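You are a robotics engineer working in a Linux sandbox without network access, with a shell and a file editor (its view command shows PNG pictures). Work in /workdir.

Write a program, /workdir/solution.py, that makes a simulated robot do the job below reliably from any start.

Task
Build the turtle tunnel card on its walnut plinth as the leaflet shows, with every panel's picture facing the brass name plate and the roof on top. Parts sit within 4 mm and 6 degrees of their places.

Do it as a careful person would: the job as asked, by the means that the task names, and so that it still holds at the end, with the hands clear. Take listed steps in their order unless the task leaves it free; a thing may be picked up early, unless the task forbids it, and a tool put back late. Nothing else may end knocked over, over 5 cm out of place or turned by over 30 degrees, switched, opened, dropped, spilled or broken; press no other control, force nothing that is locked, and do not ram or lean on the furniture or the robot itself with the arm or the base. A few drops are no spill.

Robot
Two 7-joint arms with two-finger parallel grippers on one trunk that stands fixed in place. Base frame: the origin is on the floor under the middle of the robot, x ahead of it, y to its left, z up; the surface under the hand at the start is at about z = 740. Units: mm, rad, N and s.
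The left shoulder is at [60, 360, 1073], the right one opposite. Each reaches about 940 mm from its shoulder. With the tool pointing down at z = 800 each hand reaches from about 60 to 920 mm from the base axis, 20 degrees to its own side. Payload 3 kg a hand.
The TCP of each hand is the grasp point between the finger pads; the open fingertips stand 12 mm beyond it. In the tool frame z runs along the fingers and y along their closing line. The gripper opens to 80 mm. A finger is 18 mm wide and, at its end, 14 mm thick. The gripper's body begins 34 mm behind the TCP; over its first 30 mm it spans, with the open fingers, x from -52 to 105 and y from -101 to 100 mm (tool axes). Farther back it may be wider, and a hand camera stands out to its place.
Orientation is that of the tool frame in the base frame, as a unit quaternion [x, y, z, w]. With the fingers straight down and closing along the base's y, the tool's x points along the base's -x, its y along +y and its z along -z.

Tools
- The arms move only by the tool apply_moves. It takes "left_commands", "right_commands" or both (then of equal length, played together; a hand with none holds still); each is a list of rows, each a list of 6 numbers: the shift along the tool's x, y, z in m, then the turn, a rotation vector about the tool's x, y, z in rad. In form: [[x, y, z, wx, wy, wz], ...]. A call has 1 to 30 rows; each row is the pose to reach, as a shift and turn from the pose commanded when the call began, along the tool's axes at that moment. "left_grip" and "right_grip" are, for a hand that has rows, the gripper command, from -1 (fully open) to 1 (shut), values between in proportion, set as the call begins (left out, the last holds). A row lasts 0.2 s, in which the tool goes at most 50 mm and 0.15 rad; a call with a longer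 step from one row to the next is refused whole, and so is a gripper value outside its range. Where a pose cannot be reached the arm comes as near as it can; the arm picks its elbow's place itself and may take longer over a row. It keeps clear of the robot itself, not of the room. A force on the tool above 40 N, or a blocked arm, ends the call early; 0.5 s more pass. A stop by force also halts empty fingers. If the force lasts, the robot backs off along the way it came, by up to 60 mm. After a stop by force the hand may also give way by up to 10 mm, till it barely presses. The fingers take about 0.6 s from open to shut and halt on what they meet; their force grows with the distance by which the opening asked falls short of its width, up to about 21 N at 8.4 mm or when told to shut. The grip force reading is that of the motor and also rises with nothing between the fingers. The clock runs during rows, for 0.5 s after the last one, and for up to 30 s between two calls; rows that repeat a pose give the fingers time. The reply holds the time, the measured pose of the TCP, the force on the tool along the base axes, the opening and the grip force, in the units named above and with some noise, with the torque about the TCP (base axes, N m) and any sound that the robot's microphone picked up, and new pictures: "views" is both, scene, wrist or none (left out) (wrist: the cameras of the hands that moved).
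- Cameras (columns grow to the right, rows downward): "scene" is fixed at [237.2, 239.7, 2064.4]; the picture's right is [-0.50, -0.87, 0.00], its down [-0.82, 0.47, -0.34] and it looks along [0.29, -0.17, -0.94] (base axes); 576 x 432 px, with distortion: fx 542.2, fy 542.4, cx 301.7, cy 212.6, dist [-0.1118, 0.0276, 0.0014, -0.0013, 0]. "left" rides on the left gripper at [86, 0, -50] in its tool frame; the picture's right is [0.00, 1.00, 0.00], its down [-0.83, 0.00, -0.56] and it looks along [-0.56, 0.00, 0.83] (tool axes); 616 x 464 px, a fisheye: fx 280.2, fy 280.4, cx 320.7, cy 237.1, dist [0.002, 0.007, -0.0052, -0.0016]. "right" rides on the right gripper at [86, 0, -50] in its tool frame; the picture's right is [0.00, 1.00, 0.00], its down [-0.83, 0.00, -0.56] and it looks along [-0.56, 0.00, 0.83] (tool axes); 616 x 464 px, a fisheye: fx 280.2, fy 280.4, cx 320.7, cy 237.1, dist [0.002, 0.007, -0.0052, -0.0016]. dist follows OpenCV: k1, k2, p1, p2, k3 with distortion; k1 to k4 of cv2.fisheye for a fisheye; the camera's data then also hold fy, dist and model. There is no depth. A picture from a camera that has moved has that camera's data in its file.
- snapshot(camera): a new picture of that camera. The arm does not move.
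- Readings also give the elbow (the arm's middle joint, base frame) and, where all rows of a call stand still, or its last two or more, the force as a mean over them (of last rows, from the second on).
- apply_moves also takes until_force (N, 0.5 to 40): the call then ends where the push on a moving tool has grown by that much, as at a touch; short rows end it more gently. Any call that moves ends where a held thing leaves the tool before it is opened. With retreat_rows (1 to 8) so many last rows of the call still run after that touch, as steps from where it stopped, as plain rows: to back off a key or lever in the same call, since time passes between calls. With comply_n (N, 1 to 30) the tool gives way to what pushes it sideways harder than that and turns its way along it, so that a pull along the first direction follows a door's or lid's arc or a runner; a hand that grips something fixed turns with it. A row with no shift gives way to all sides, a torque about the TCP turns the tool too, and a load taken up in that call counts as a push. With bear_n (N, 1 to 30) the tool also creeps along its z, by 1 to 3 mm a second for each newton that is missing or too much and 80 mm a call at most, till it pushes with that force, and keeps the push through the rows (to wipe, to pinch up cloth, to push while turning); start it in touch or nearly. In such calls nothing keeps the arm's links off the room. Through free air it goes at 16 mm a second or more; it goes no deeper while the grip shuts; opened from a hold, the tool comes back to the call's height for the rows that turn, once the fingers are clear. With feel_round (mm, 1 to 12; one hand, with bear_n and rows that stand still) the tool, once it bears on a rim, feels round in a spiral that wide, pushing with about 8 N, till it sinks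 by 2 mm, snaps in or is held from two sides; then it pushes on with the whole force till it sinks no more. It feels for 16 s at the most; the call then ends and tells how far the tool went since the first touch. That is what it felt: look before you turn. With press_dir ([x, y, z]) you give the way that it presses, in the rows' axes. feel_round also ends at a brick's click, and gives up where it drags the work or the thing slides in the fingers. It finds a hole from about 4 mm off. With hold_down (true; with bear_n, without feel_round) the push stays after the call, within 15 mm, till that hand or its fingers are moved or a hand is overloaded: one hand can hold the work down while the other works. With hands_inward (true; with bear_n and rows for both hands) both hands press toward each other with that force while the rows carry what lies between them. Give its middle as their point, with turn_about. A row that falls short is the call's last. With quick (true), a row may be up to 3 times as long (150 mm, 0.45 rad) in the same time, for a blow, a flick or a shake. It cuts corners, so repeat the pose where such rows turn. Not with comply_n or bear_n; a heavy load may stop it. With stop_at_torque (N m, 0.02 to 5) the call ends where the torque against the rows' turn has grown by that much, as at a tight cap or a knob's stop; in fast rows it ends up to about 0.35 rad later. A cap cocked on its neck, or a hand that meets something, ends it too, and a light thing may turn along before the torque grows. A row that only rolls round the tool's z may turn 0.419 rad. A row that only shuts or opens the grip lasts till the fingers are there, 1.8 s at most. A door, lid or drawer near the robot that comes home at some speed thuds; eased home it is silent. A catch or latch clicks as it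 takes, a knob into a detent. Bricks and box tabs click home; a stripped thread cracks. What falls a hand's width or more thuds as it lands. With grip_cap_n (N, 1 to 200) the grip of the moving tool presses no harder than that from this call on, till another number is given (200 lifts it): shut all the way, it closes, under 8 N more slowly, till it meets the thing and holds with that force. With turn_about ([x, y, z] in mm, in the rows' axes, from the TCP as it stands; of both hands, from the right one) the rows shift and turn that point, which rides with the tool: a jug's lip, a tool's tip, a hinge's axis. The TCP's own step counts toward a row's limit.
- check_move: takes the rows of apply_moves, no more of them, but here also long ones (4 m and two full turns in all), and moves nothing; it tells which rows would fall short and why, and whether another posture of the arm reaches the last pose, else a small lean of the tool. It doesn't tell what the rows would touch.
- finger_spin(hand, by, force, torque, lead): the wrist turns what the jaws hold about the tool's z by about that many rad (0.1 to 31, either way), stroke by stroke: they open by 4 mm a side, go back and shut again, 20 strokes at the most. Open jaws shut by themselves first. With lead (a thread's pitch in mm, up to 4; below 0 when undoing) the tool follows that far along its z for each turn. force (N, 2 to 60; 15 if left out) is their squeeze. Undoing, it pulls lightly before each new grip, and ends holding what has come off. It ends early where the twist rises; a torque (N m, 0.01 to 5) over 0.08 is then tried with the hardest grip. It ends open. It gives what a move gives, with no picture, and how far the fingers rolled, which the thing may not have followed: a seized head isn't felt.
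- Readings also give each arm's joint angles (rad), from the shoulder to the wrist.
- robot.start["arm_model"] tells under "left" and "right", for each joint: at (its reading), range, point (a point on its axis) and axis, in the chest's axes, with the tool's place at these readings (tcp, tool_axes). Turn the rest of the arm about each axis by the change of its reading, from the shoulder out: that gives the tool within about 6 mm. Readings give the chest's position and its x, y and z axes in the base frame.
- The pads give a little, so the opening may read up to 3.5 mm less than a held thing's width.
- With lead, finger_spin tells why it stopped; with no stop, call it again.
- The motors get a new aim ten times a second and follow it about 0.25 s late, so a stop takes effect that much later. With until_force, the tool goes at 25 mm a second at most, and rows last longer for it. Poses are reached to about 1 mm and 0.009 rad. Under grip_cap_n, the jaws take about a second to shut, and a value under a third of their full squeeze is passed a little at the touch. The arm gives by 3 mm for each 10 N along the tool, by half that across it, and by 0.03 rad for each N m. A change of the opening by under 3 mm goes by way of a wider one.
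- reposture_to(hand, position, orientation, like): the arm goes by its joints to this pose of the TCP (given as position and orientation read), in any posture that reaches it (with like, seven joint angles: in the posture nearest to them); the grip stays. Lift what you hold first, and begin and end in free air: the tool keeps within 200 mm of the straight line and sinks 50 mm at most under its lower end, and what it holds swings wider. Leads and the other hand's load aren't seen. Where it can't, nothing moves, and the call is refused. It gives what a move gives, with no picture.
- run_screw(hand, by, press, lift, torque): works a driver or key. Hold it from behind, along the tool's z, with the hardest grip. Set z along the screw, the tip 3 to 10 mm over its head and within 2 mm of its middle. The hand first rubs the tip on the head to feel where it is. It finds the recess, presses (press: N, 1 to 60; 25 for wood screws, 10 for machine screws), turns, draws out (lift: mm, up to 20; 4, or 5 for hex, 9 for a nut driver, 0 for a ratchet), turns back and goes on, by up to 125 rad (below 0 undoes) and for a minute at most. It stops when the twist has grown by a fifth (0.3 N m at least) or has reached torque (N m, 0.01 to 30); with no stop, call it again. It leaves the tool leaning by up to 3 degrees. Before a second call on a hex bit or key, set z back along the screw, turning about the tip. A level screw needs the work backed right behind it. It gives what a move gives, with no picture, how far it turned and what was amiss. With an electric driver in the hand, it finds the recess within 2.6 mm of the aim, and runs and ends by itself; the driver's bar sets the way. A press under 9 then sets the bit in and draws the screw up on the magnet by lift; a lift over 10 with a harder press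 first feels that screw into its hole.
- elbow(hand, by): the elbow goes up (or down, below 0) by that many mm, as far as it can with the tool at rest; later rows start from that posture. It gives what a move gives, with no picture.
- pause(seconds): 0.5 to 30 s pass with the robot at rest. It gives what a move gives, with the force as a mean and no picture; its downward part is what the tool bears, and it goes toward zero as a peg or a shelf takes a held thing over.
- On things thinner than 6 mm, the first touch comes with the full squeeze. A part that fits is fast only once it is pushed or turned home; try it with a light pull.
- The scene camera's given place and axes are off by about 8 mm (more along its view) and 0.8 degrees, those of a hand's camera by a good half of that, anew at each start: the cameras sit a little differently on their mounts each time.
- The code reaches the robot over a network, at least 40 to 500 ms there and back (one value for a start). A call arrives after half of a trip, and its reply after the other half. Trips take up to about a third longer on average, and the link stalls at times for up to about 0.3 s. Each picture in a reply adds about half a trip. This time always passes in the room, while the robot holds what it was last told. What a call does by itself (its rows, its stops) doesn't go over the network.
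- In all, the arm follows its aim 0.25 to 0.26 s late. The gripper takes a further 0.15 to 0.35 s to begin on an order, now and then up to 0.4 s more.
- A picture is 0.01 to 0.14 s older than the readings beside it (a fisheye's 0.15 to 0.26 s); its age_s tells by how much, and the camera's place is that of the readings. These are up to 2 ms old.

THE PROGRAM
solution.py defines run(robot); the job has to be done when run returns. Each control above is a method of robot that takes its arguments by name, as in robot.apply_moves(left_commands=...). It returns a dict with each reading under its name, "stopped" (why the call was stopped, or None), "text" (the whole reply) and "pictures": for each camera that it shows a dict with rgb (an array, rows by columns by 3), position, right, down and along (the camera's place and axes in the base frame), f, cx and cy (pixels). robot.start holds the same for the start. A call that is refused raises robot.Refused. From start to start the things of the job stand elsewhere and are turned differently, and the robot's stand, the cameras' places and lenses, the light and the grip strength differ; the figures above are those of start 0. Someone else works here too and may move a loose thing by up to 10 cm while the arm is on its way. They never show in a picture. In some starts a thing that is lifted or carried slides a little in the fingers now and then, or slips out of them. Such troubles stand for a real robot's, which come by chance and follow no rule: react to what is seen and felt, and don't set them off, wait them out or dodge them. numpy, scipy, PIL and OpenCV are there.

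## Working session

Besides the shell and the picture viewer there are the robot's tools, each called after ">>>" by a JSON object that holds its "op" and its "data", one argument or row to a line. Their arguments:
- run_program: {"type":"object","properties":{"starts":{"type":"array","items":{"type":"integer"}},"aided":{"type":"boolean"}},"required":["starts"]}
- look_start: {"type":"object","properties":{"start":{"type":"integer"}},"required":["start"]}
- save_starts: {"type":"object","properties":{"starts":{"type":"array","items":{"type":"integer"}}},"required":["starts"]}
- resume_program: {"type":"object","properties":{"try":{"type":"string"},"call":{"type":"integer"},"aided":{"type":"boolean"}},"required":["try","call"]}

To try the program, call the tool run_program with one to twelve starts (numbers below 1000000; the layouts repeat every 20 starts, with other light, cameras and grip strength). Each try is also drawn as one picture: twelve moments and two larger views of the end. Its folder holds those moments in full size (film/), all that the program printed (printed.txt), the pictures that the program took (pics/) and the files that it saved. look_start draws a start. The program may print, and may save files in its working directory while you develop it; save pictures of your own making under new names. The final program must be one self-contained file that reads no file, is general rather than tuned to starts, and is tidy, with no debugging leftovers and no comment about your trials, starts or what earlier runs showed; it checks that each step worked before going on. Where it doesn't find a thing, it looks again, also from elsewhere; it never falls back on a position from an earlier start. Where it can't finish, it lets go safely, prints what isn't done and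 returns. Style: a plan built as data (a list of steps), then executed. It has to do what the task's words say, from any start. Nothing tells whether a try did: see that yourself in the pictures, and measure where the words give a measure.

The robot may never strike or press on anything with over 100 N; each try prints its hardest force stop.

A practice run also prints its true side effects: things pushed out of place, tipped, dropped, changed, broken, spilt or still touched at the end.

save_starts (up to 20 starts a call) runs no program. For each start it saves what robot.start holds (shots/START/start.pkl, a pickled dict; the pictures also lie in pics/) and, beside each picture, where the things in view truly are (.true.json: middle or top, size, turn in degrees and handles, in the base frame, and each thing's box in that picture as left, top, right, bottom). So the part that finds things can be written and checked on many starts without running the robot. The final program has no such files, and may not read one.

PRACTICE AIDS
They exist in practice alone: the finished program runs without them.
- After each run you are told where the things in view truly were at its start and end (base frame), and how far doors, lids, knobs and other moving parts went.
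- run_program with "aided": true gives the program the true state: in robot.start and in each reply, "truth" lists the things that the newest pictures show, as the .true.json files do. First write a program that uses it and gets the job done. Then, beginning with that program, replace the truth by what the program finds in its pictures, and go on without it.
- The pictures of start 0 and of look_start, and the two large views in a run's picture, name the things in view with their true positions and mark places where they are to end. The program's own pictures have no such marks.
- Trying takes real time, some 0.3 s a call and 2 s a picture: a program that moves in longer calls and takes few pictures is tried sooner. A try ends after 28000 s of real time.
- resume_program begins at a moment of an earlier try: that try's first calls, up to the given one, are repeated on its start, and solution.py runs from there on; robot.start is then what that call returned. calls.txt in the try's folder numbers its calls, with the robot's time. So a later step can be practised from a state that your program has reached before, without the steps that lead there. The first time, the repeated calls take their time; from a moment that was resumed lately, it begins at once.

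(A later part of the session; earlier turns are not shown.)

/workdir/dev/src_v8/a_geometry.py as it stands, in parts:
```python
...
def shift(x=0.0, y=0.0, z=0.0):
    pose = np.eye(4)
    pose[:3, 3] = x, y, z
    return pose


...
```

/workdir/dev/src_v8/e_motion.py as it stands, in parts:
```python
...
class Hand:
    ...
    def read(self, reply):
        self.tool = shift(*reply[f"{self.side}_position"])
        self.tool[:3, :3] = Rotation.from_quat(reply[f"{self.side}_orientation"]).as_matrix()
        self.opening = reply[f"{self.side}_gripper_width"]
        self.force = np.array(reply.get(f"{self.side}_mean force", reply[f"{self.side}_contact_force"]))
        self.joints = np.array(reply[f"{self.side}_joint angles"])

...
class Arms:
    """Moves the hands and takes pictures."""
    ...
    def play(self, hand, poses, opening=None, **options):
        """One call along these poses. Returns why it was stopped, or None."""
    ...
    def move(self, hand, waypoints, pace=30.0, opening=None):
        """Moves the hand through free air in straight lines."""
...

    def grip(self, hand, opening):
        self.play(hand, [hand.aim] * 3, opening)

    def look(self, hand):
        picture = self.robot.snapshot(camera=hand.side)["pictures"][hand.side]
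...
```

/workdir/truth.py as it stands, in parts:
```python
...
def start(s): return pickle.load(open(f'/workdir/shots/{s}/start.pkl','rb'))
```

View /tmp/m.png

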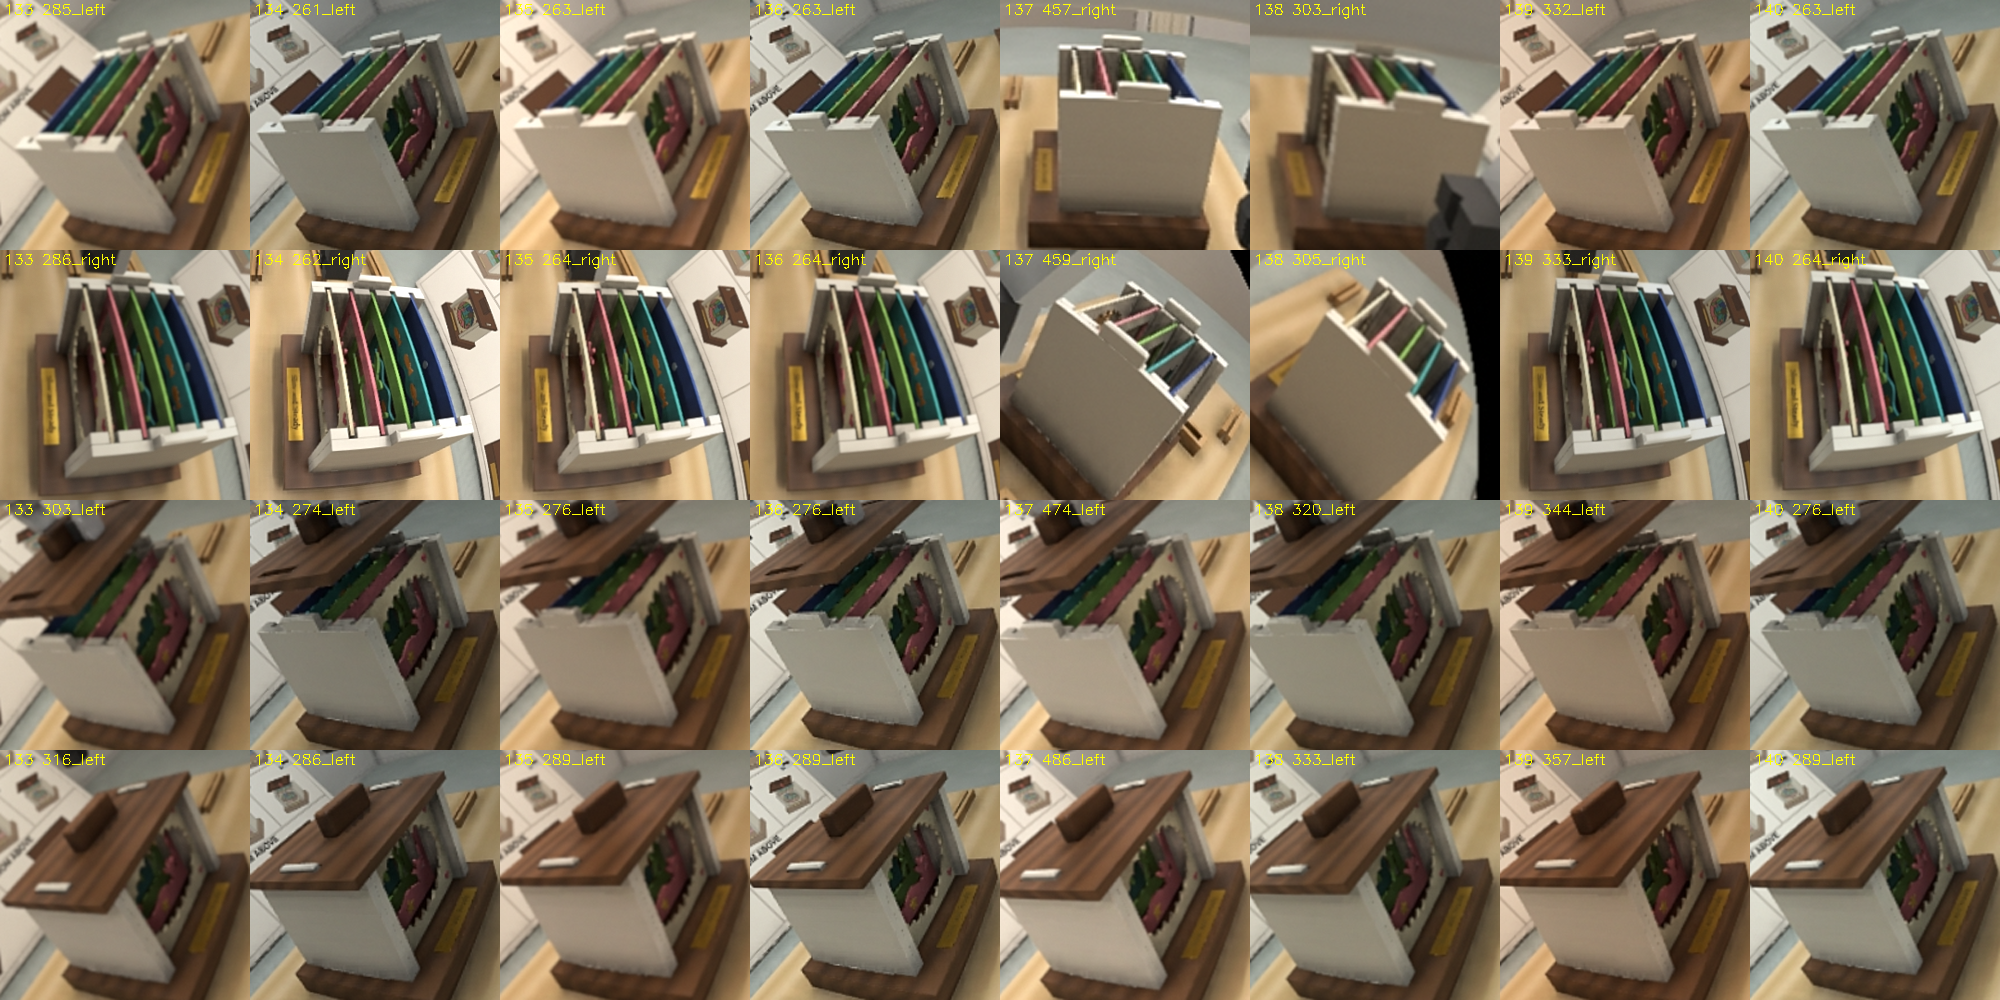

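```bash
cd /workdir; ls runs/082_start138/pics/*.png | tail -22 | xargs -n1 basename | tr '\n' ' '; cat runs/082_start138/printed.txt; python3 - <<'E'
import glob,cv2,numpy as np
ps=sorted(glob.glob('runs/082_start138/pics/*.png'))
sel=[ps[i] for i in (4,-18,-17,-16,-15,-8,-7,-6,-5)]
ims=[]
for p in sel:
    im=cv2.imread(p)[::-1,::-1].copy(); cv2.putText(im,p.split('/')[-1],(5,20),0,0.6,(0,255,255),1); ims.append(im)
cv2.imwrite('/tmp/m.png',np.vstack([np.hstack(ims[i:i+3]) for i in (0,3,6)]))
E
grep -n "class Builder" -A85 solution.py
```

```text
253_left.png 254_right.png 263_left.png 264_right.png 266_right.png 269_right.png 276_left.png 277_right.png 293_left.png 297_right.png 299_right.png 301_right.png 303_right.png 305_right.png 307_right.png 314_right.png 320_left.png 321_right.png 323_left.png 324_right.png 333_left.png 334_right.png roof: the part or the card is not as it should be.
1292:class Builder:
1293-    """Carries out the plan, step by step."""
1294-
1295-    def __init__(self, robot):
1296-        self.arms = Arms(robot)
1297-        self.bench = Bench(self.arms)
1298-        self.load = None
1299-        self.uses = Counter()       # of each bar
1300-
1301-    # ---- choosing grips
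1302-
1303-    def has_room(self, hand, part, tool, *openings):
1304-        bench = self.bench
1305-        return (lowest(tool, GRIPPER_BODY) > level(-PLINTH_HEIGHT) and bench.is_clear(tool, GRIPPER_BODY, part)
1306-                and all(bench.is_clear(tool, finger_boxes(opening), part, -1) for opening in openings)
1307-                and hand.can_reach(tool) and hand.can_reach(at_height(tool, level(LOOK_HEIGHT + 30))))
1308-
1309-    def can_take(self, hand, part, grip, pose):
1310-        """Fingers that straddle a bar need room only down to its far face: what lies under it may stop them."""
1311-        openings = np.linspace(grip.width + grip.play, grip.width, 3)
1312-        return (grip.tool(pose)[2, 2] < -0.6
1313-                and all(self.bench.is_clear(grip.tool(pose, back), GRIPPER_BODY, part, 0) for back in (0, 35))
1314-                and self.has_room(hand, part, grip.tool(pose, grip.spare), *openings))
1315-
1316-    def can_place(self, hand, step, grip, symmetry):
1317-        tool = self.bench.place_of(step) @ symmetry @ grip.pose
1318-        return (-50 < hand.swing(tool) < 135 and self.bench.is_clear(tool, GRIPPER_BODY, self.bench.parts[step])
1319-                and hand.can_reach(tool) and hand.can_reach(shift(z=step.kind.hover) @ tool))
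1320-
1321-    def top_grip(self, step, pose, hands, giver_tool=None, margin=3):
1322-        """(hand, grip, symmetry) that serves both for the part at this pose and at its place, or None."""
1323-        part = self.bench.parts[step]
1324-        for leeway, hand, grip, symmetry in product((118, 158), hands, step.kind.grips, step.kind.symmetries):
1325-            tool = grip.tool(pose)
1326-            if giver_tool is not None and (grip.slant or hands_clash(giver_tool, tool, grip.width + grip.play, margin)):
1327-                continue
1328-            if (abs(hand.swing(tool) - 68) < leeway and self.can_take(hand, part, grip, pose)
1329-                    and hand.can_reach(grip.tool(pose, STAND_OFF)) and self.can_place(hand, step, grip, symmetry)):
1330-                return hand, grip, symmetry
1331-        return None
1332-
1333-    def offer(self, step, giver, hold, bearing, margin):
1334-        """A pose of the giver's tool, pointing inward, at which the other hand can take the part, or None."""
1335-        inward, options = (turn("z", -giver.sign * bearing) @ turn("y", 5))[:3, 0], []
1336-        for yaw, pitch, roll in product(range(0, 360, 20), span(18, 18), span(18, 18)):
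1337-            tool = turn("z", yaw) @ turn("y", pitch) @ turn("x", roll) @ inverse(hold)
1338-            tool[:3, 3] = 560, self.bench.plinth.pose[1, 3] + giver.sign * 20, level(OFFER_HEIGHT)
1339-            astray = np.degrees(np.arccos(np.clip(tool[:3, 2] @ inward, -1, 1)))
1340-            if astray < 40 and tool[2, 2] < 0.1:
1341-                options.append((astray + np.hypot(pitch, roll), tool))
1342-        for _, tool in sorted(options, key=lambda option: option[0]):
1343-            if (giver.can_reach(tool) and giver.can_reach(tool @ shift(z=-STAND_OFF))
1344-                    and self.top_grip(step, tool @ hold, [self.arms.other(giver)], tool, margin)):
1345-                return tool
1346-        return None
1347-
1348-    def bar_grip(self, step, hands):
1349-        """(hand, grip) that picks up a part that lies flat so that it can be handed over, or None."""
1350-        part = self.bench.parts[step]
1351-        ground = min(level(-PLINTH_HEIGHT), lowest(part.pose, part.shape.boxes))
1352-        for hand, spare, bar in sorted(product(hands, BAR_SPARES, step.bars), key=lambda choice: self.uses[choice[2]]):
1353-            for grip in bar.grips(part.pose, ground, spare):
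1354-                if (self.can_take(hand, part, grip, part.pose)
1355-                        and self.offer(step, hand, inverse(grip.pose), 100, 9) is not None):
1356-                    self.uses[bar] += 1
1357-                    return hand, grip
1358-        return None
1359-
1360-    # ---- picking up
1361-
1362-    def grasp(self, hand, part, grip, origin):
1363-        """Brings the open fingers from 35 mm off to the part and shuts them on it. Tells whether they hold it."""
1364-        arms, start, goal = self.arms, hand.aim, grip.tool(part.pose)
1365-        if not arms.feel(hand, goal, 6, 1.5 if grip.spare else 4) or gap(hand.tool, goal)[0] < grip.spare + 1:
1366-            arms.grip(hand, 0)
1367-            if 0.7 * grip.width - 0.8 < hand.opening < grip.width + 0.6 * grip.play:
1368-                self.load = Load(hand, part, grip, origin)
1369-                self.load.note_hold()
1370-                return True
1371-            arms.grip(hand, max(hand.opening + 3.6, grip.width + grip.play))
1372-        arms.move(hand, [start], pace=8)
1373-        return False
1374-
1375-    def take(self, hand, part, grip):
1376-        """Looks closely at the part and picks it up."""
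1377-        arms, bench, other = self.arms, self.bench, self.arms.other(hand)
```

View /tmp/m.png

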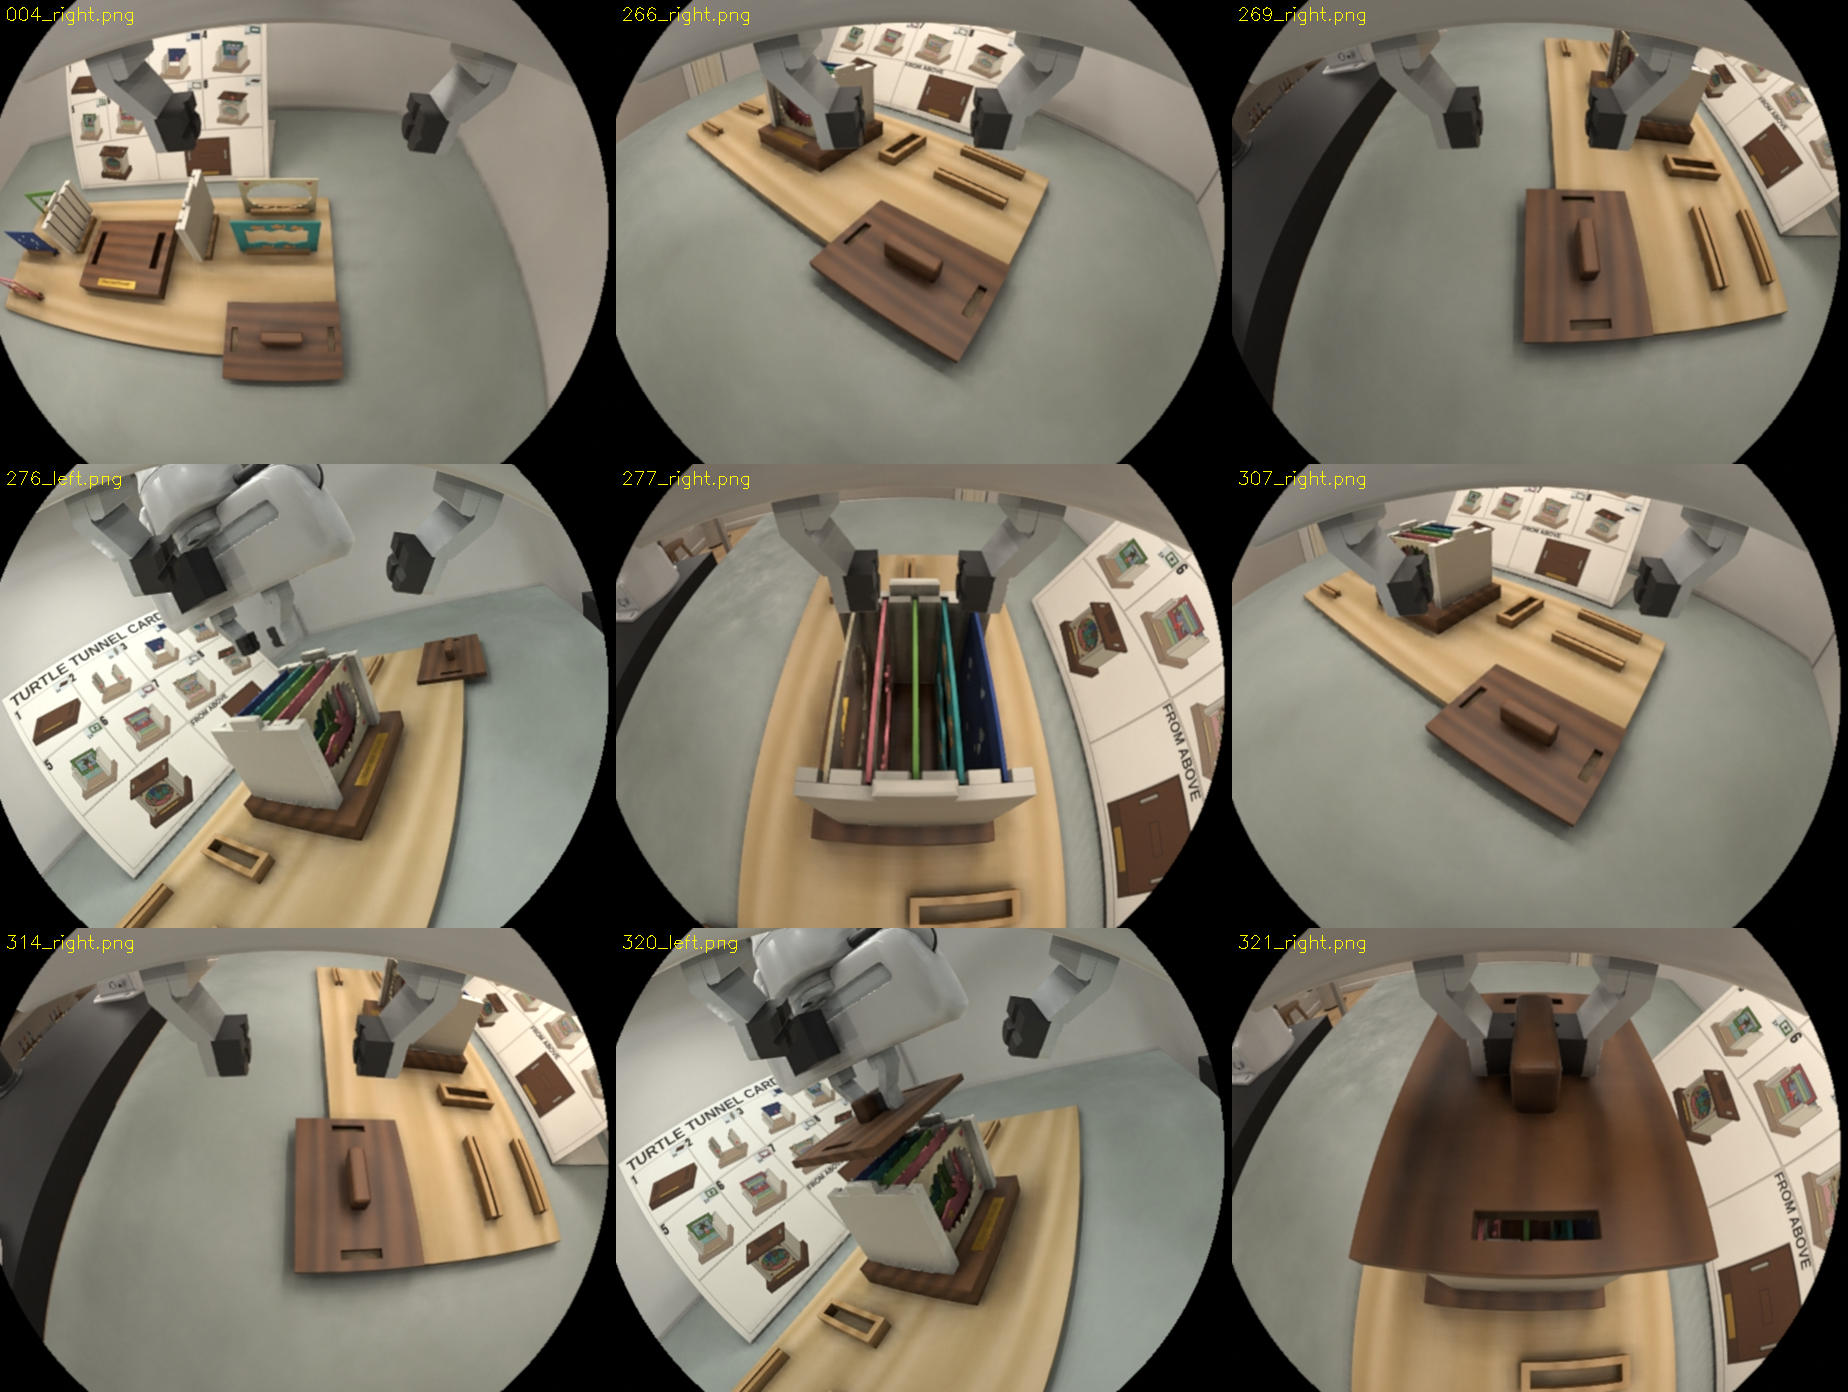

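```bash
cd /workdir; cmp solution.py <(cat dev/src_v8/*.py) && echo same; cp solution.py dev/solution_v8.py; cat > solution.py <<'E'
def run(robot):
    print(robot.start["text"])
    robot.snapshot(camera="right")
    robot.snapshot(camera="left")
E
```

```text
same
```

>>> {"op": "resume_program", "data": {
  "try": "082_start138",
  "call": 236
}}

```text
start 138: the program ran to its end; ended at 359 s after 2 calls; force stops 1, the hardest at 40 N; side effects: none; picture: runs/083_start138/film.png
truly, at the start (base frame, mm): grooved side wall middle [672.0, 154.0, 805.0], turned -90.0 degrees; grooved side wall middle [672.0, -94.0, 805.0], turned 90.0 degrees; cream window panel middle [719.0, -202.0, 791.0], turned -90.0 degrees; pink coral panel middle [540.0, 262.0, 791.0], turned -90.0 degrees; green turtle panel middle [720.0, 262.0, 791.0], turned -90.0 degrees; teal wave panel middle [650.0, -202.0, 791.0], turned -90.0 degrees; blue bubble panel middle [630.0, 262.0, 791.0], turned -90.0 degrees; walnut roof middle [523.0, -211.0, 764.0], turned 91.0 degrees; walnut plinth middle [629.0, 30.0, 763.0], turned -90.0 degrees; tunnel card board middle [627.0, 30.0, 752.0], turned -90.0 degrees; tunnel card leaflet middle [892.0, 30.0, 873.0], turned -90.0 degrees
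truly, at the end (base frame, mm): grooved side wall middle [638.0, 87.0, 813.0], turned -90.0 degrees; grooved side wall middle [637.0, -26.0, 813.0], turned 90.0 degrees; cream window panel middle [602.0, 30.0, 815.0], turned -90.0 degrees; pink coral panel middle [619.0, 31.0, 815.0], turned -90.0 degrees; green turtle panel middle [638.0, 31.0, 815.0], turned -90.0 degrees; teal wave panel middle [655.0, 30.0, 815.0], turned -90.0 degrees; blue bubble panel middle [674.0, 30.0, 815.0], turned -90.0 degrees; walnut roof middle [519.0, -211.0, 764.0], turned 91.0 degrees; walnut plinth middle [630.0, 30.0, 763.0], turned -90.0 degrees; tunnel card board middle [627.0, 30.0, 752.0], turned -90.0 degrees; tunnel card leaflet middle [892.0, 30.0, 873.0], turned -90.0 degrees
t: 359.0
left_position: [529.9, 124.4, 952.5]
left_orientation: [0.506, 0.793, 0.035, 0.338]
left_contact_force: [0.7, -1.1, -0.3]
left_mean force: [0.15, 0.43, -0.25]
left_wrist_torque: [-0.01, -0.02, -0.01]
left_gripper_width: 79.7
left_grip_force: 0.0
left_joint angles: [0.452, 0.079, 0.017, 2.684, 0.017, -0.316, -0.686]
left_elbow: [156.7, 311.8, 1381.2]
right_position: [519.4, -211.6, 771.5]
right_orientation: [0.714, -0.7, 0.0, 0.0]
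right_contact_force: [-0.8, -0.8, 3.4]
right_mean force: [0.12, -0.97, 4.03]
right_wrist_torque: [0.0, 0.04, 0.02]
right_gripper_width: 13.7
right_grip_force: 34.3
right_joint angles: [0.295, 0.438, 0.014, 2.423, -0.024, 0.283, -1.258]
right_elbow: [256.2, -296.7, 1322.0]
right joints allow a turn about the tool's z of: [4.189, -3.142]
chest position: [-0.0, 0.1, 1073.0]
chest axes: [[1.0, 0.0, 0.0001], [0.0, 1.0, 0.0], [-0.0001, 0.0, 1.0]]
stops so far: 1, the hardest at 40 N
stopped in row 1 (right hand): the force on the tool passed its limit at 40 N (the readings are from after the stop); the commanded pose is now the measured one
```

```bash
cd /workdir; cp solution.py dev/probe.py; cp dev/solution_v8.py solution.py; ls runs | tail -3
```

```text
082_start139
082_start140
083_start138
```

```bash
cd /workdir; cat > solution.py <<'E'
def show(tag, r):
    print(tag, r["t"], r["right_position"], r["right_contact_force"], r["right_gripper_width"], r["right_grip_force"], r["stopped"])
def run(robot):
    show("before", robot.start)
    robot.snapshot(camera="right")
    show("grip", robot.apply_moves(right_commands=[[0]*6]*3, right_grip=1.0))
    show("pause", robot.pause(seconds=1))
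    robot.snapshot(camera="right")
    show("lift", robot.apply_moves(right_commands=[[0,0,-0.004*k,0,0,0] for k in range(1,5)]))
E
```

```text
(no output)
```

>>> {"op": "resume_program", "data": {
  "try": "082_start138",
  "call": 235
}}

```text
start 138: the program ran to its end; ended at 362 s after 5 calls; force stops 1, the hardest at 40 N; side effects: none; picture: runs/084_start138/film.png
truly, at the start (base frame, mm): grooved side wall middle [672.0, 154.0, 805.0], turned -90.0 degrees; grooved side wall middle [672.0, -94.0, 805.0], turned 90.0 degrees; cream window panel middle [719.0, -202.0, 791.0], turned -90.0 degrees; pink coral panel middle [540.0, 262.0, 791.0], turned -90.0 degrees; green turtle panel middle [720.0, 262.0, 791.0], turned -90.0 degrees; teal wave panel middle [650.0, -202.0, 791.0], turned -90.0 degrees; blue bubble panel middle [630.0, 262.0, 791.0], turned -90.0 degrees; walnut roof middle [523.0, -211.0, 764.0], turned 91.0 degrees; walnut plinth middle [629.0, 30.0, 763.0], turned -90.0 degrees; tunnel card board middle [627.0, 30.0, 752.0], turned -90.0 degrees; tunnel card leaflet middle [892.0, 30.0, 873.0], turned -90.0 degrees
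truly, at the end (base frame, mm): grooved side wall middle [638.0, 87.0, 813.0], turned -90.0 degrees; grooved side wall middle [638.0, -26.0, 813.0], turned 90.0 degrees; cream window panel middle [602.0, 30.0, 815.0], turned -90.0 degrees; pink coral panel middle [619.0, 31.0, 815.0], turned -90.0 degrees; green turtle panel middle [638.0, 31.0, 815.0], turned -90.0 degrees; teal wave panel middle [655.0, 30.0, 815.0], turned -90.0 degrees; blue bubble panel middle [674.0, 30.0, 815.0], turned -90.0 degrees; walnut roof middle [519.0, -211.0, 764.0], turned 91.0 degrees; walnut plinth middle [630.0, 30.0, 763.0], turned -90.0 degrees; tunnel card board middle [627.0, 30.0, 752.0], turned -90.0 degrees; tunnel card leaflet middle [892.0, 30.0, 873.0], turned -90.0 degrees
before 358.1 [519.5, -212.0, 770.2] [0.6, -0.9, 1.3] 39.4 0.1 None
grip 359.1 [518.9, -212.3, 771.1] [-0.7, 0.3, 2.8] 13.8 33.9 stopped in row 1 (right hand): the force on the tool passed its limit at 40 N (the readings are from after the stop); the commanded pose is now the measured one
pause 360.7 [519.0, -212.4, 770.3] [-0.1, -0.3, -0.9] 24.7 0.0 None
lift 362.1 [519.7, -212.9, 786.3] [-0.6, -0.2, -1.1] 24.7 0.1 None
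```

```bash
cd /workdir; cat > solution.py <<'E'
def show(tag, r):
    print(tag, r["t"], r["right_position"], r["right_contact_force"], r["right_gripper_width"], r["right_grip_force"], r["stopped"])
def run(robot):
    show("after stop", robot.start)
    show("pause", robot.pause(seconds=0.5))
    show("pause", robot.pause(seconds=1))
    show("lift", robot.apply_moves(right_commands=[[0,0,-0.004*k,0,0,0] for k in range(1,5)]))
E
```

```text
(no output)
```

>>> {"op": "resume_program", "data": {
  "try": "082_start138",
  "call": 236
}}

```text
start 138: the program ran to its end; ended at 363 s after 3 calls; force stops 1, the hardest at 40 N; side effects: none; picture: runs/085_start138/film.png
truly, at the start (base frame, mm): grooved side wall middle [672.0, 154.0, 805.0], turned -90.0 degrees; grooved side wall middle [672.0, -94.0, 805.0], turned 90.0 degrees; cream window panel middle [719.0, -202.0, 791.0], turned -90.0 degrees; pink coral panel middle [540.0, 262.0, 791.0], turned -90.0 degrees; green turtle panel middle [720.0, 262.0, 791.0], turned -90.0 degrees; teal wave panel middle [650.0, -202.0, 791.0], turned -90.0 degrees; blue bubble panel middle [630.0, 262.0, 791.0], turned -90.0 degrees; walnut roof middle [523.0, -211.0, 764.0], turned 91.0 degrees; walnut plinth middle [629.0, 30.0, 763.0], turned -90.0 degrees; tunnel card board middle [627.0, 30.0, 752.0], turned -90.0 degrees; tunnel card leaflet middle [892.0, 30.0, 873.0], turned -90.0 degrees
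truly, at the end (base frame, mm): grooved side wall middle [638.0, 87.0, 813.0], turned -90.0 degrees; grooved side wall middle [637.0, -26.0, 813.0], turned 90.0 degrees; cream window panel middle [602.0, 30.0, 815.0], turned -90.0 degrees; pink coral panel middle [619.0, 31.0, 815.0], turned -90.0 degrees; green turtle panel middle [638.0, 31.0, 815.0], turned -90.0 degrees; teal wave panel middle [655.0, 30.0, 815.0], turned -90.0 degrees; blue bubble panel middle [674.0, 30.0, 815.0], turned -90.0 degrees; walnut roof middle [520.0, -211.0, 764.0], turned 91.0 degrees; walnut plinth middle [630.0, 30.0, 763.0], turned -90.0 degrees; tunnel card board middle [627.0, 30.0, 752.0], turned -90.0 degrees; tunnel card leaflet middle [892.0, 30.0, 873.0], turned -90.0 degrees
after stop 359.0 [519.4, -211.6, 771.5] [-0.8, -0.8, 3.4] 13.7 34.3 stopped in row 1 (right hand): the force on the tool passed its limit at 40 N (the readings are from after the stop); the commanded pose is now the measured one
pause 360.1 [519.5, -211.6, 770.6] [0.7, 0.1, -0.2] 28.6 0.1 None
pause 361.6 [519.6, -211.6, 770.7] [-0.4, -0.1, -0.2] 28.6 0.0 None
lift 363.0 [520.2, -212.5, 786.6] [0.1, 0.1, 0.2] 28.6 0.1 None
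```

```bash
cd /workdir; cp dev/solution_v8.py solution.py; grep -n "\.grip(" src/*.py
```

```text
src/g_bench.py:88:            self.arms.grip(hand, 80)
src/h_builder.py:160:            arms.grip(hand, 0)
src/h_builder.py:165:            arms.grip(hand, max(hand.opening + 3.6, grip.width + grip.play))
src/h_builder.py:180:        arms.grip(hand, grip.width + grip.play)
src/h_builder.py:212:        arms.grip(hand, 80)
src/h_builder.py:229:        arms.grip(hand, 80)
src/h_builder.py:289:                arms.grip(giver, given.grip.width + given.grip.play)
src/h_builder.py:348:            arms.grip(hand, opening)
src/h_builder.py:387:        self.arms.grip(hand, width + 3.6)
src/h_builder.py:422:            self.arms.grip(hand, 80)
```

```bash
cd /workdir; python3 - <<'E'
def sub(p,a,b):
    s=open(p).read(); assert s.count(a)==1,(p,a); open(p,'w').write(s.replace(a,b))
sub('src/e_motion.py','''    def grip(self, hand, opening):
        self.play(hand, [hand.aim] * 3, opening)
''','''    def grip(self, hand, opening):
        """Sets the fingers' opening, and once more if a stop halts them. Tells whether that went through."""
        return any(not self.play(hand, [hand.aim] * 3, opening) for _ in range(2))
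''')
sub('src/h_builder.py','''            arms.grip(hand, 0)
            if 0.7 * grip.width - 0.8 < hand.opening < grip.width + 0.6 * grip.play:
''','''            if arms.grip(hand, 0) and 0.7 * grip.width - 0.8 < hand.opening < grip.width + 0.6 * grip.play:
''')
E
cat src/*.py > solution.py; cat >> solution.py <<'E'


def run(robot):
    start = robot.start
    if "arm_model" not in start:
        r = robot.apply_moves(right_commands=[[0]*6]*3, right_grip=1.0); print("first", r["right_gripper_width"], r["stopped"])
        if r["stopped"]:
            r = robot.apply_moves(right_commands=[[0]*6]*3, right_grip=1.0); print("second", r["right_gripper_width"], r["stopped"])
        r = robot.apply_moves(right_commands=[[0,0,-0.008*k,0,0,0] for k in range(1,8)]); print("lift", r["right_gripper_width"], r["stopped"])
        return
    arms = Arms(robot)
    hand = arms.hands[1]
    print("grip", arms.grip(hand, 0), hand.opening)
    arms.move(hand, [shift(z=50) @ hand.aim], pace=8)
    print("lifted", hand.opening)
E
```

```text
(no output)
```

>>> {"op": "resume_program", "data": {
  "try": "082_start138",
  "call": 235
}}

```text
start 138: the program ran to its end; ended at 362 s after 3 calls; force stops 1, the hardest at 40 N; side effects: tunnel roof is still touched; picture: runs/086_start138/film.png
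truly, at the start (base frame, mm): grooved side wall middle [672.0, 154.0, 805.0], turned -90.0 degrees; grooved side wall middle [672.0, -94.0, 805.0], turned 90.0 degrees; cream window panel middle [719.0, -202.0, 791.0], turned -90.0 degrees; pink coral panel middle [540.0, 262.0, 791.0], turned -90.0 degrees; green turtle panel middle [720.0, 262.0, 791.0], turned -90.0 degrees; teal wave panel middle [650.0, -202.0, 791.0], turned -90.0 degrees; blue bubble panel middle [630.0, 262.0, 791.0], turned -90.0 degrees; walnut roof middle [523.0, -211.0, 764.0], turned 91.0 degrees; walnut plinth middle [629.0, 30.0, 763.0], turned -90.0 degrees; tunnel card board middle [627.0, 30.0, 752.0], turned -90.0 degrees; tunnel card leaflet middle [892.0, 30.0, 873.0], turned -90.0 degrees
truly, at the end (base frame, mm): grooved side wall middle [638.0, 87.0, 813.0], turned -90.0 degrees; grooved side wall middle [637.0, -26.0, 813.0], turned 90.0 degrees; cream window panel middle [602.0, 30.0, 815.0], turned -90.0 degrees; pink coral panel middle [619.0, 31.0, 815.0], turned -90.0 degrees; green turtle panel middle [638.0, 31.0, 815.0], turned -90.0 degrees; teal wave panel middle [655.0, 30.0, 815.0], turned -90.0 degrees; blue bubble panel middle [674.0, 30.0, 815.0], turned -90.0 degrees; walnut roof middle [520.0, -212.0, 815.0], turned 91.0 degrees; walnut plinth middle [630.0, 30.0, 763.0], turned -90.0 degrees; tunnel card board middle [627.0, 30.0, 752.0], turned -90.0 degrees; tunnel card leaflet middle [892.0, 30.0, 873.0], turned -90.0 degrees
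grip False 13.6
lifted 13.6
```

```bash
cd /workdir; cat src/*.py > solution.py; rm -rf dev/src_v9; cp -r src dev/src_v9; python3 -c "import solution; print('ok')"; awk 'length>120' solution.py | wc -l; diff dev/solution_v8.py solution.py
```

```text
ok
0
729c729,730
<         self.play(hand, [hand.aim] * 3, opening)
---
>         """Sets the fingers' opening, and once more if a stop halts them. Tells whether that went through."""
>         return any(not self.play(hand, [hand.aim] * 3, opening) for _ in range(2))
1366,1367c1367
<             arms.grip(hand, 0)
<             if 0.7 * grip.width - 0.8 < hand.opening < grip.width + 0.6 * grip.play:
---
>             if arms.grip(hand, 0) and 0.7 * grip.width - 0.8 < hand.opening < grip.width + 0.6 * grip.play:
```

View /workdir/runs/082_start137/film.png

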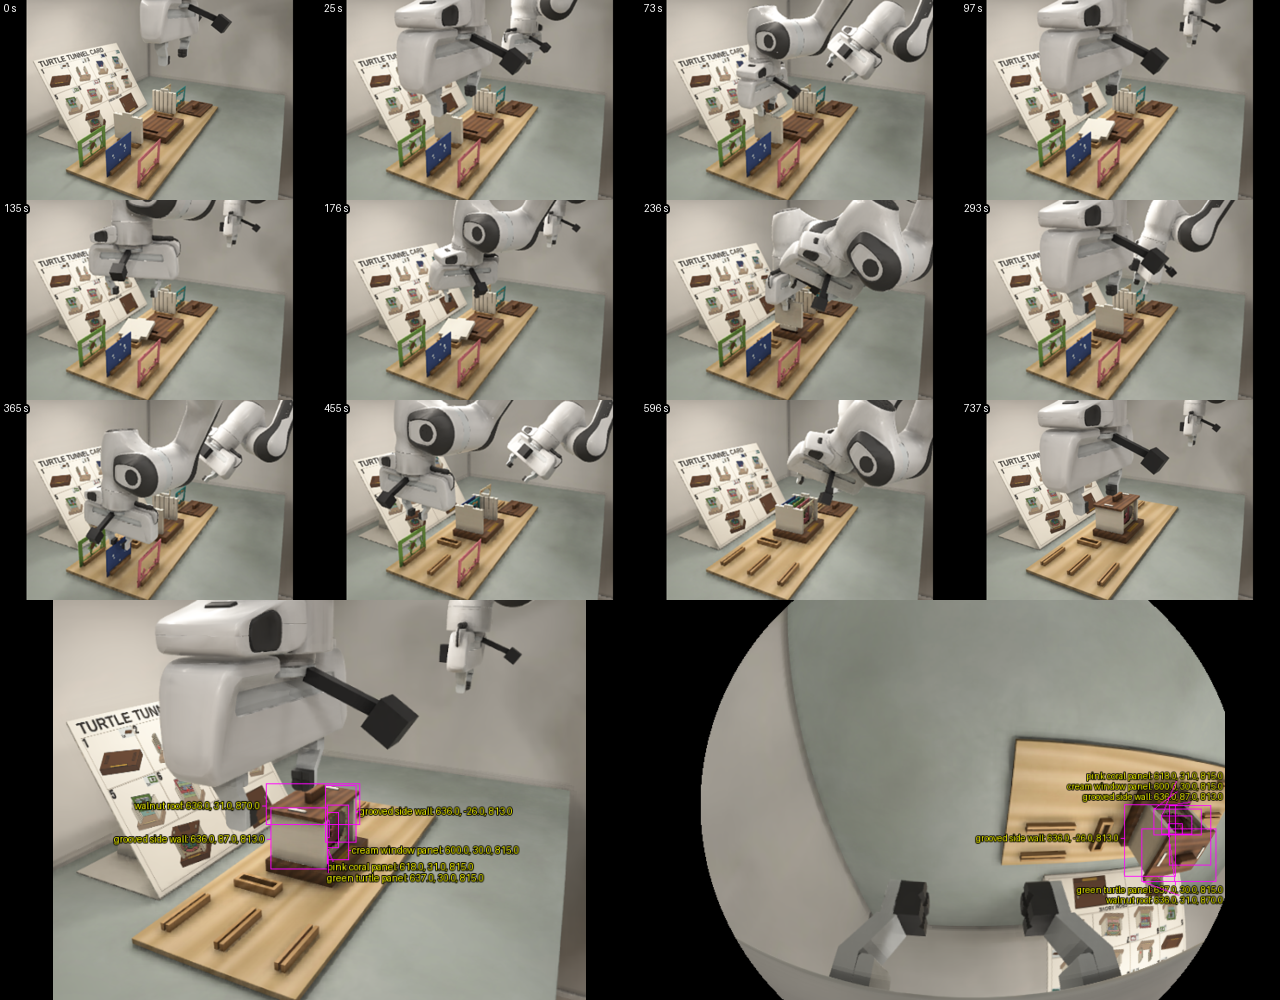

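```bash
cd /workdir; cat src/*.py > solution.py; cat >> solution.py <<'E'


def run(robot):
    arms = Arms(robot)
    hand = arms.hands[1]
    for k in range(3):
        print("grip", k, arms.play(hand, [hand.aim] * 3, 0), hand.opening)
    arms.move(hand, [shift(z=50) @ hand.aim], pace=8)
    print("lifted", hand.opening)
E
```

```text
(no output)
```

>>> {"op": "resume_program", "data": {
  "try": "082_start138",
  "call": 235
}}

```text
start 138: the program ran to its end; ended at 364 s after 4 calls; force stops 1, the hardest at 40 N; side effects: tunnel roof is still touched; picture: runs/087_start138/film.png
truly, at the start (base frame, mm): grooved side wall middle [672.0, 154.0, 805.0], turned -90.0 degrees; grooved side wall middle [672.0, -94.0, 805.0], turned 90.0 degrees; cream window panel middle [719.0, -202.0, 791.0], turned -90.0 degrees; pink coral panel middle [540.0, 262.0, 791.0], turned -90.0 degrees; green turtle panel middle [720.0, 262.0, 791.0], turned -90.0 degrees; teal wave panel middle [650.0, -202.0, 791.0], turned -90.0 degrees; blue bubble panel middle [630.0, 262.0, 791.0], turned -90.0 degrees; walnut roof middle [523.0, -211.0, 764.0], turned 91.0 degrees; walnut plinth middle [629.0, 30.0, 763.0], turned -90.0 degrees; tunnel card board middle [627.0, 30.0, 752.0], turned -90.0 degrees; tunnel card leaflet middle [892.0, 30.0, 873.0], turned -90.0 degrees
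truly, at the end (base frame, mm): grooved side wall middle [638.0, 87.0, 813.0], turned -90.0 degrees; grooved side wall middle [637.0, -26.0, 813.0], turned 90.0 degrees; cream window panel middle [602.0, 30.0, 815.0], turned -90.0 degrees; pink coral panel middle [619.0, 31.0, 815.0], turned -90.0 degrees; green turtle panel middle [638.0, 31.0, 815.0], turned -90.0 degrees; teal wave panel middle [655.0, 30.0, 815.0], turned -90.0 degrees; blue bubble panel middle [674.0, 30.0, 815.0], turned -90.0 degrees; walnut roof middle [518.0, -212.0, 814.0], turned 91.0 degrees; walnut plinth middle [630.0, 30.0, 763.0], turned -90.0 degrees; tunnel card board middle [627.0, 30.0, 752.0], turned -90.0 degrees; tunnel card leaflet middle [892.0, 30.0, 873.0], turned -90.0 degrees
grip 0 stopped in row 1 (right hand): the force on the tool passed its limit at 40 N (the readings are from after the stop); the commanded pose is now the measured one 13.6
grip 1 stopped in row 1 (right hand): the held thing left the tool; the commanded pose is now the measured one 13.6
grip 2 None 13.6
lifted 13.6
```

```bash
cd /workdir; cat src/*.py > solution.py
```

```text
(no output)
```

```bash
cd /workdir; python3 - <<'E'
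def sub(p,a,b):
    s=open(p).read(); assert s.count(a)==1,(p,a); open(p,'w').write(s.replace(a,b))
sub('src/e_motion.py','''        """Sets the fingers' opening, and once more if a stop halts them. Tells whether that went through."""
        return any(not self.play(hand, [hand.aim] * 3, opening) for _ in range(2))
''','''        """Sets the fingers' opening, anew if a stop halts them on their way. Tells whether that went through."""
        return any(not self.play(hand, [hand.aim] * 3, opening) for _ in range(3))
''')
E
cat src/*.py > solution.py; rm -rf dev/src_v9; cp -r src dev/src_v9; python3 -c "import solution; print('ok')"; awk 'length>120' solution.py | wc -l; diff dev/solution_v8.py solution.py; grep -c "^def run" solution.py; grep -nE "open\(|truth|pickle|imwrite" solution.py
```

```text
ok
0
729c729,730
<         self.play(hand, [hand.aim] * 3, opening)
---
>         """Sets the fingers' opening, anew if a stop halts them on their way. Tells whether that went through."""
>         return any(not self.play(hand, [hand.aim] * 3, opening) for _ in range(3))
1366,1367c1367
<             arms.grip(hand, 0)
<             if 0.7 * grip.width - 0.8 < hand.opening < grip.width + 0.6 * grip.play:
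---
>             if arms.grip(hand, 0) and 0.7 * grip.width - 0.8 < hand.opening < grip.width + 0.6 * grip.play:
1
```

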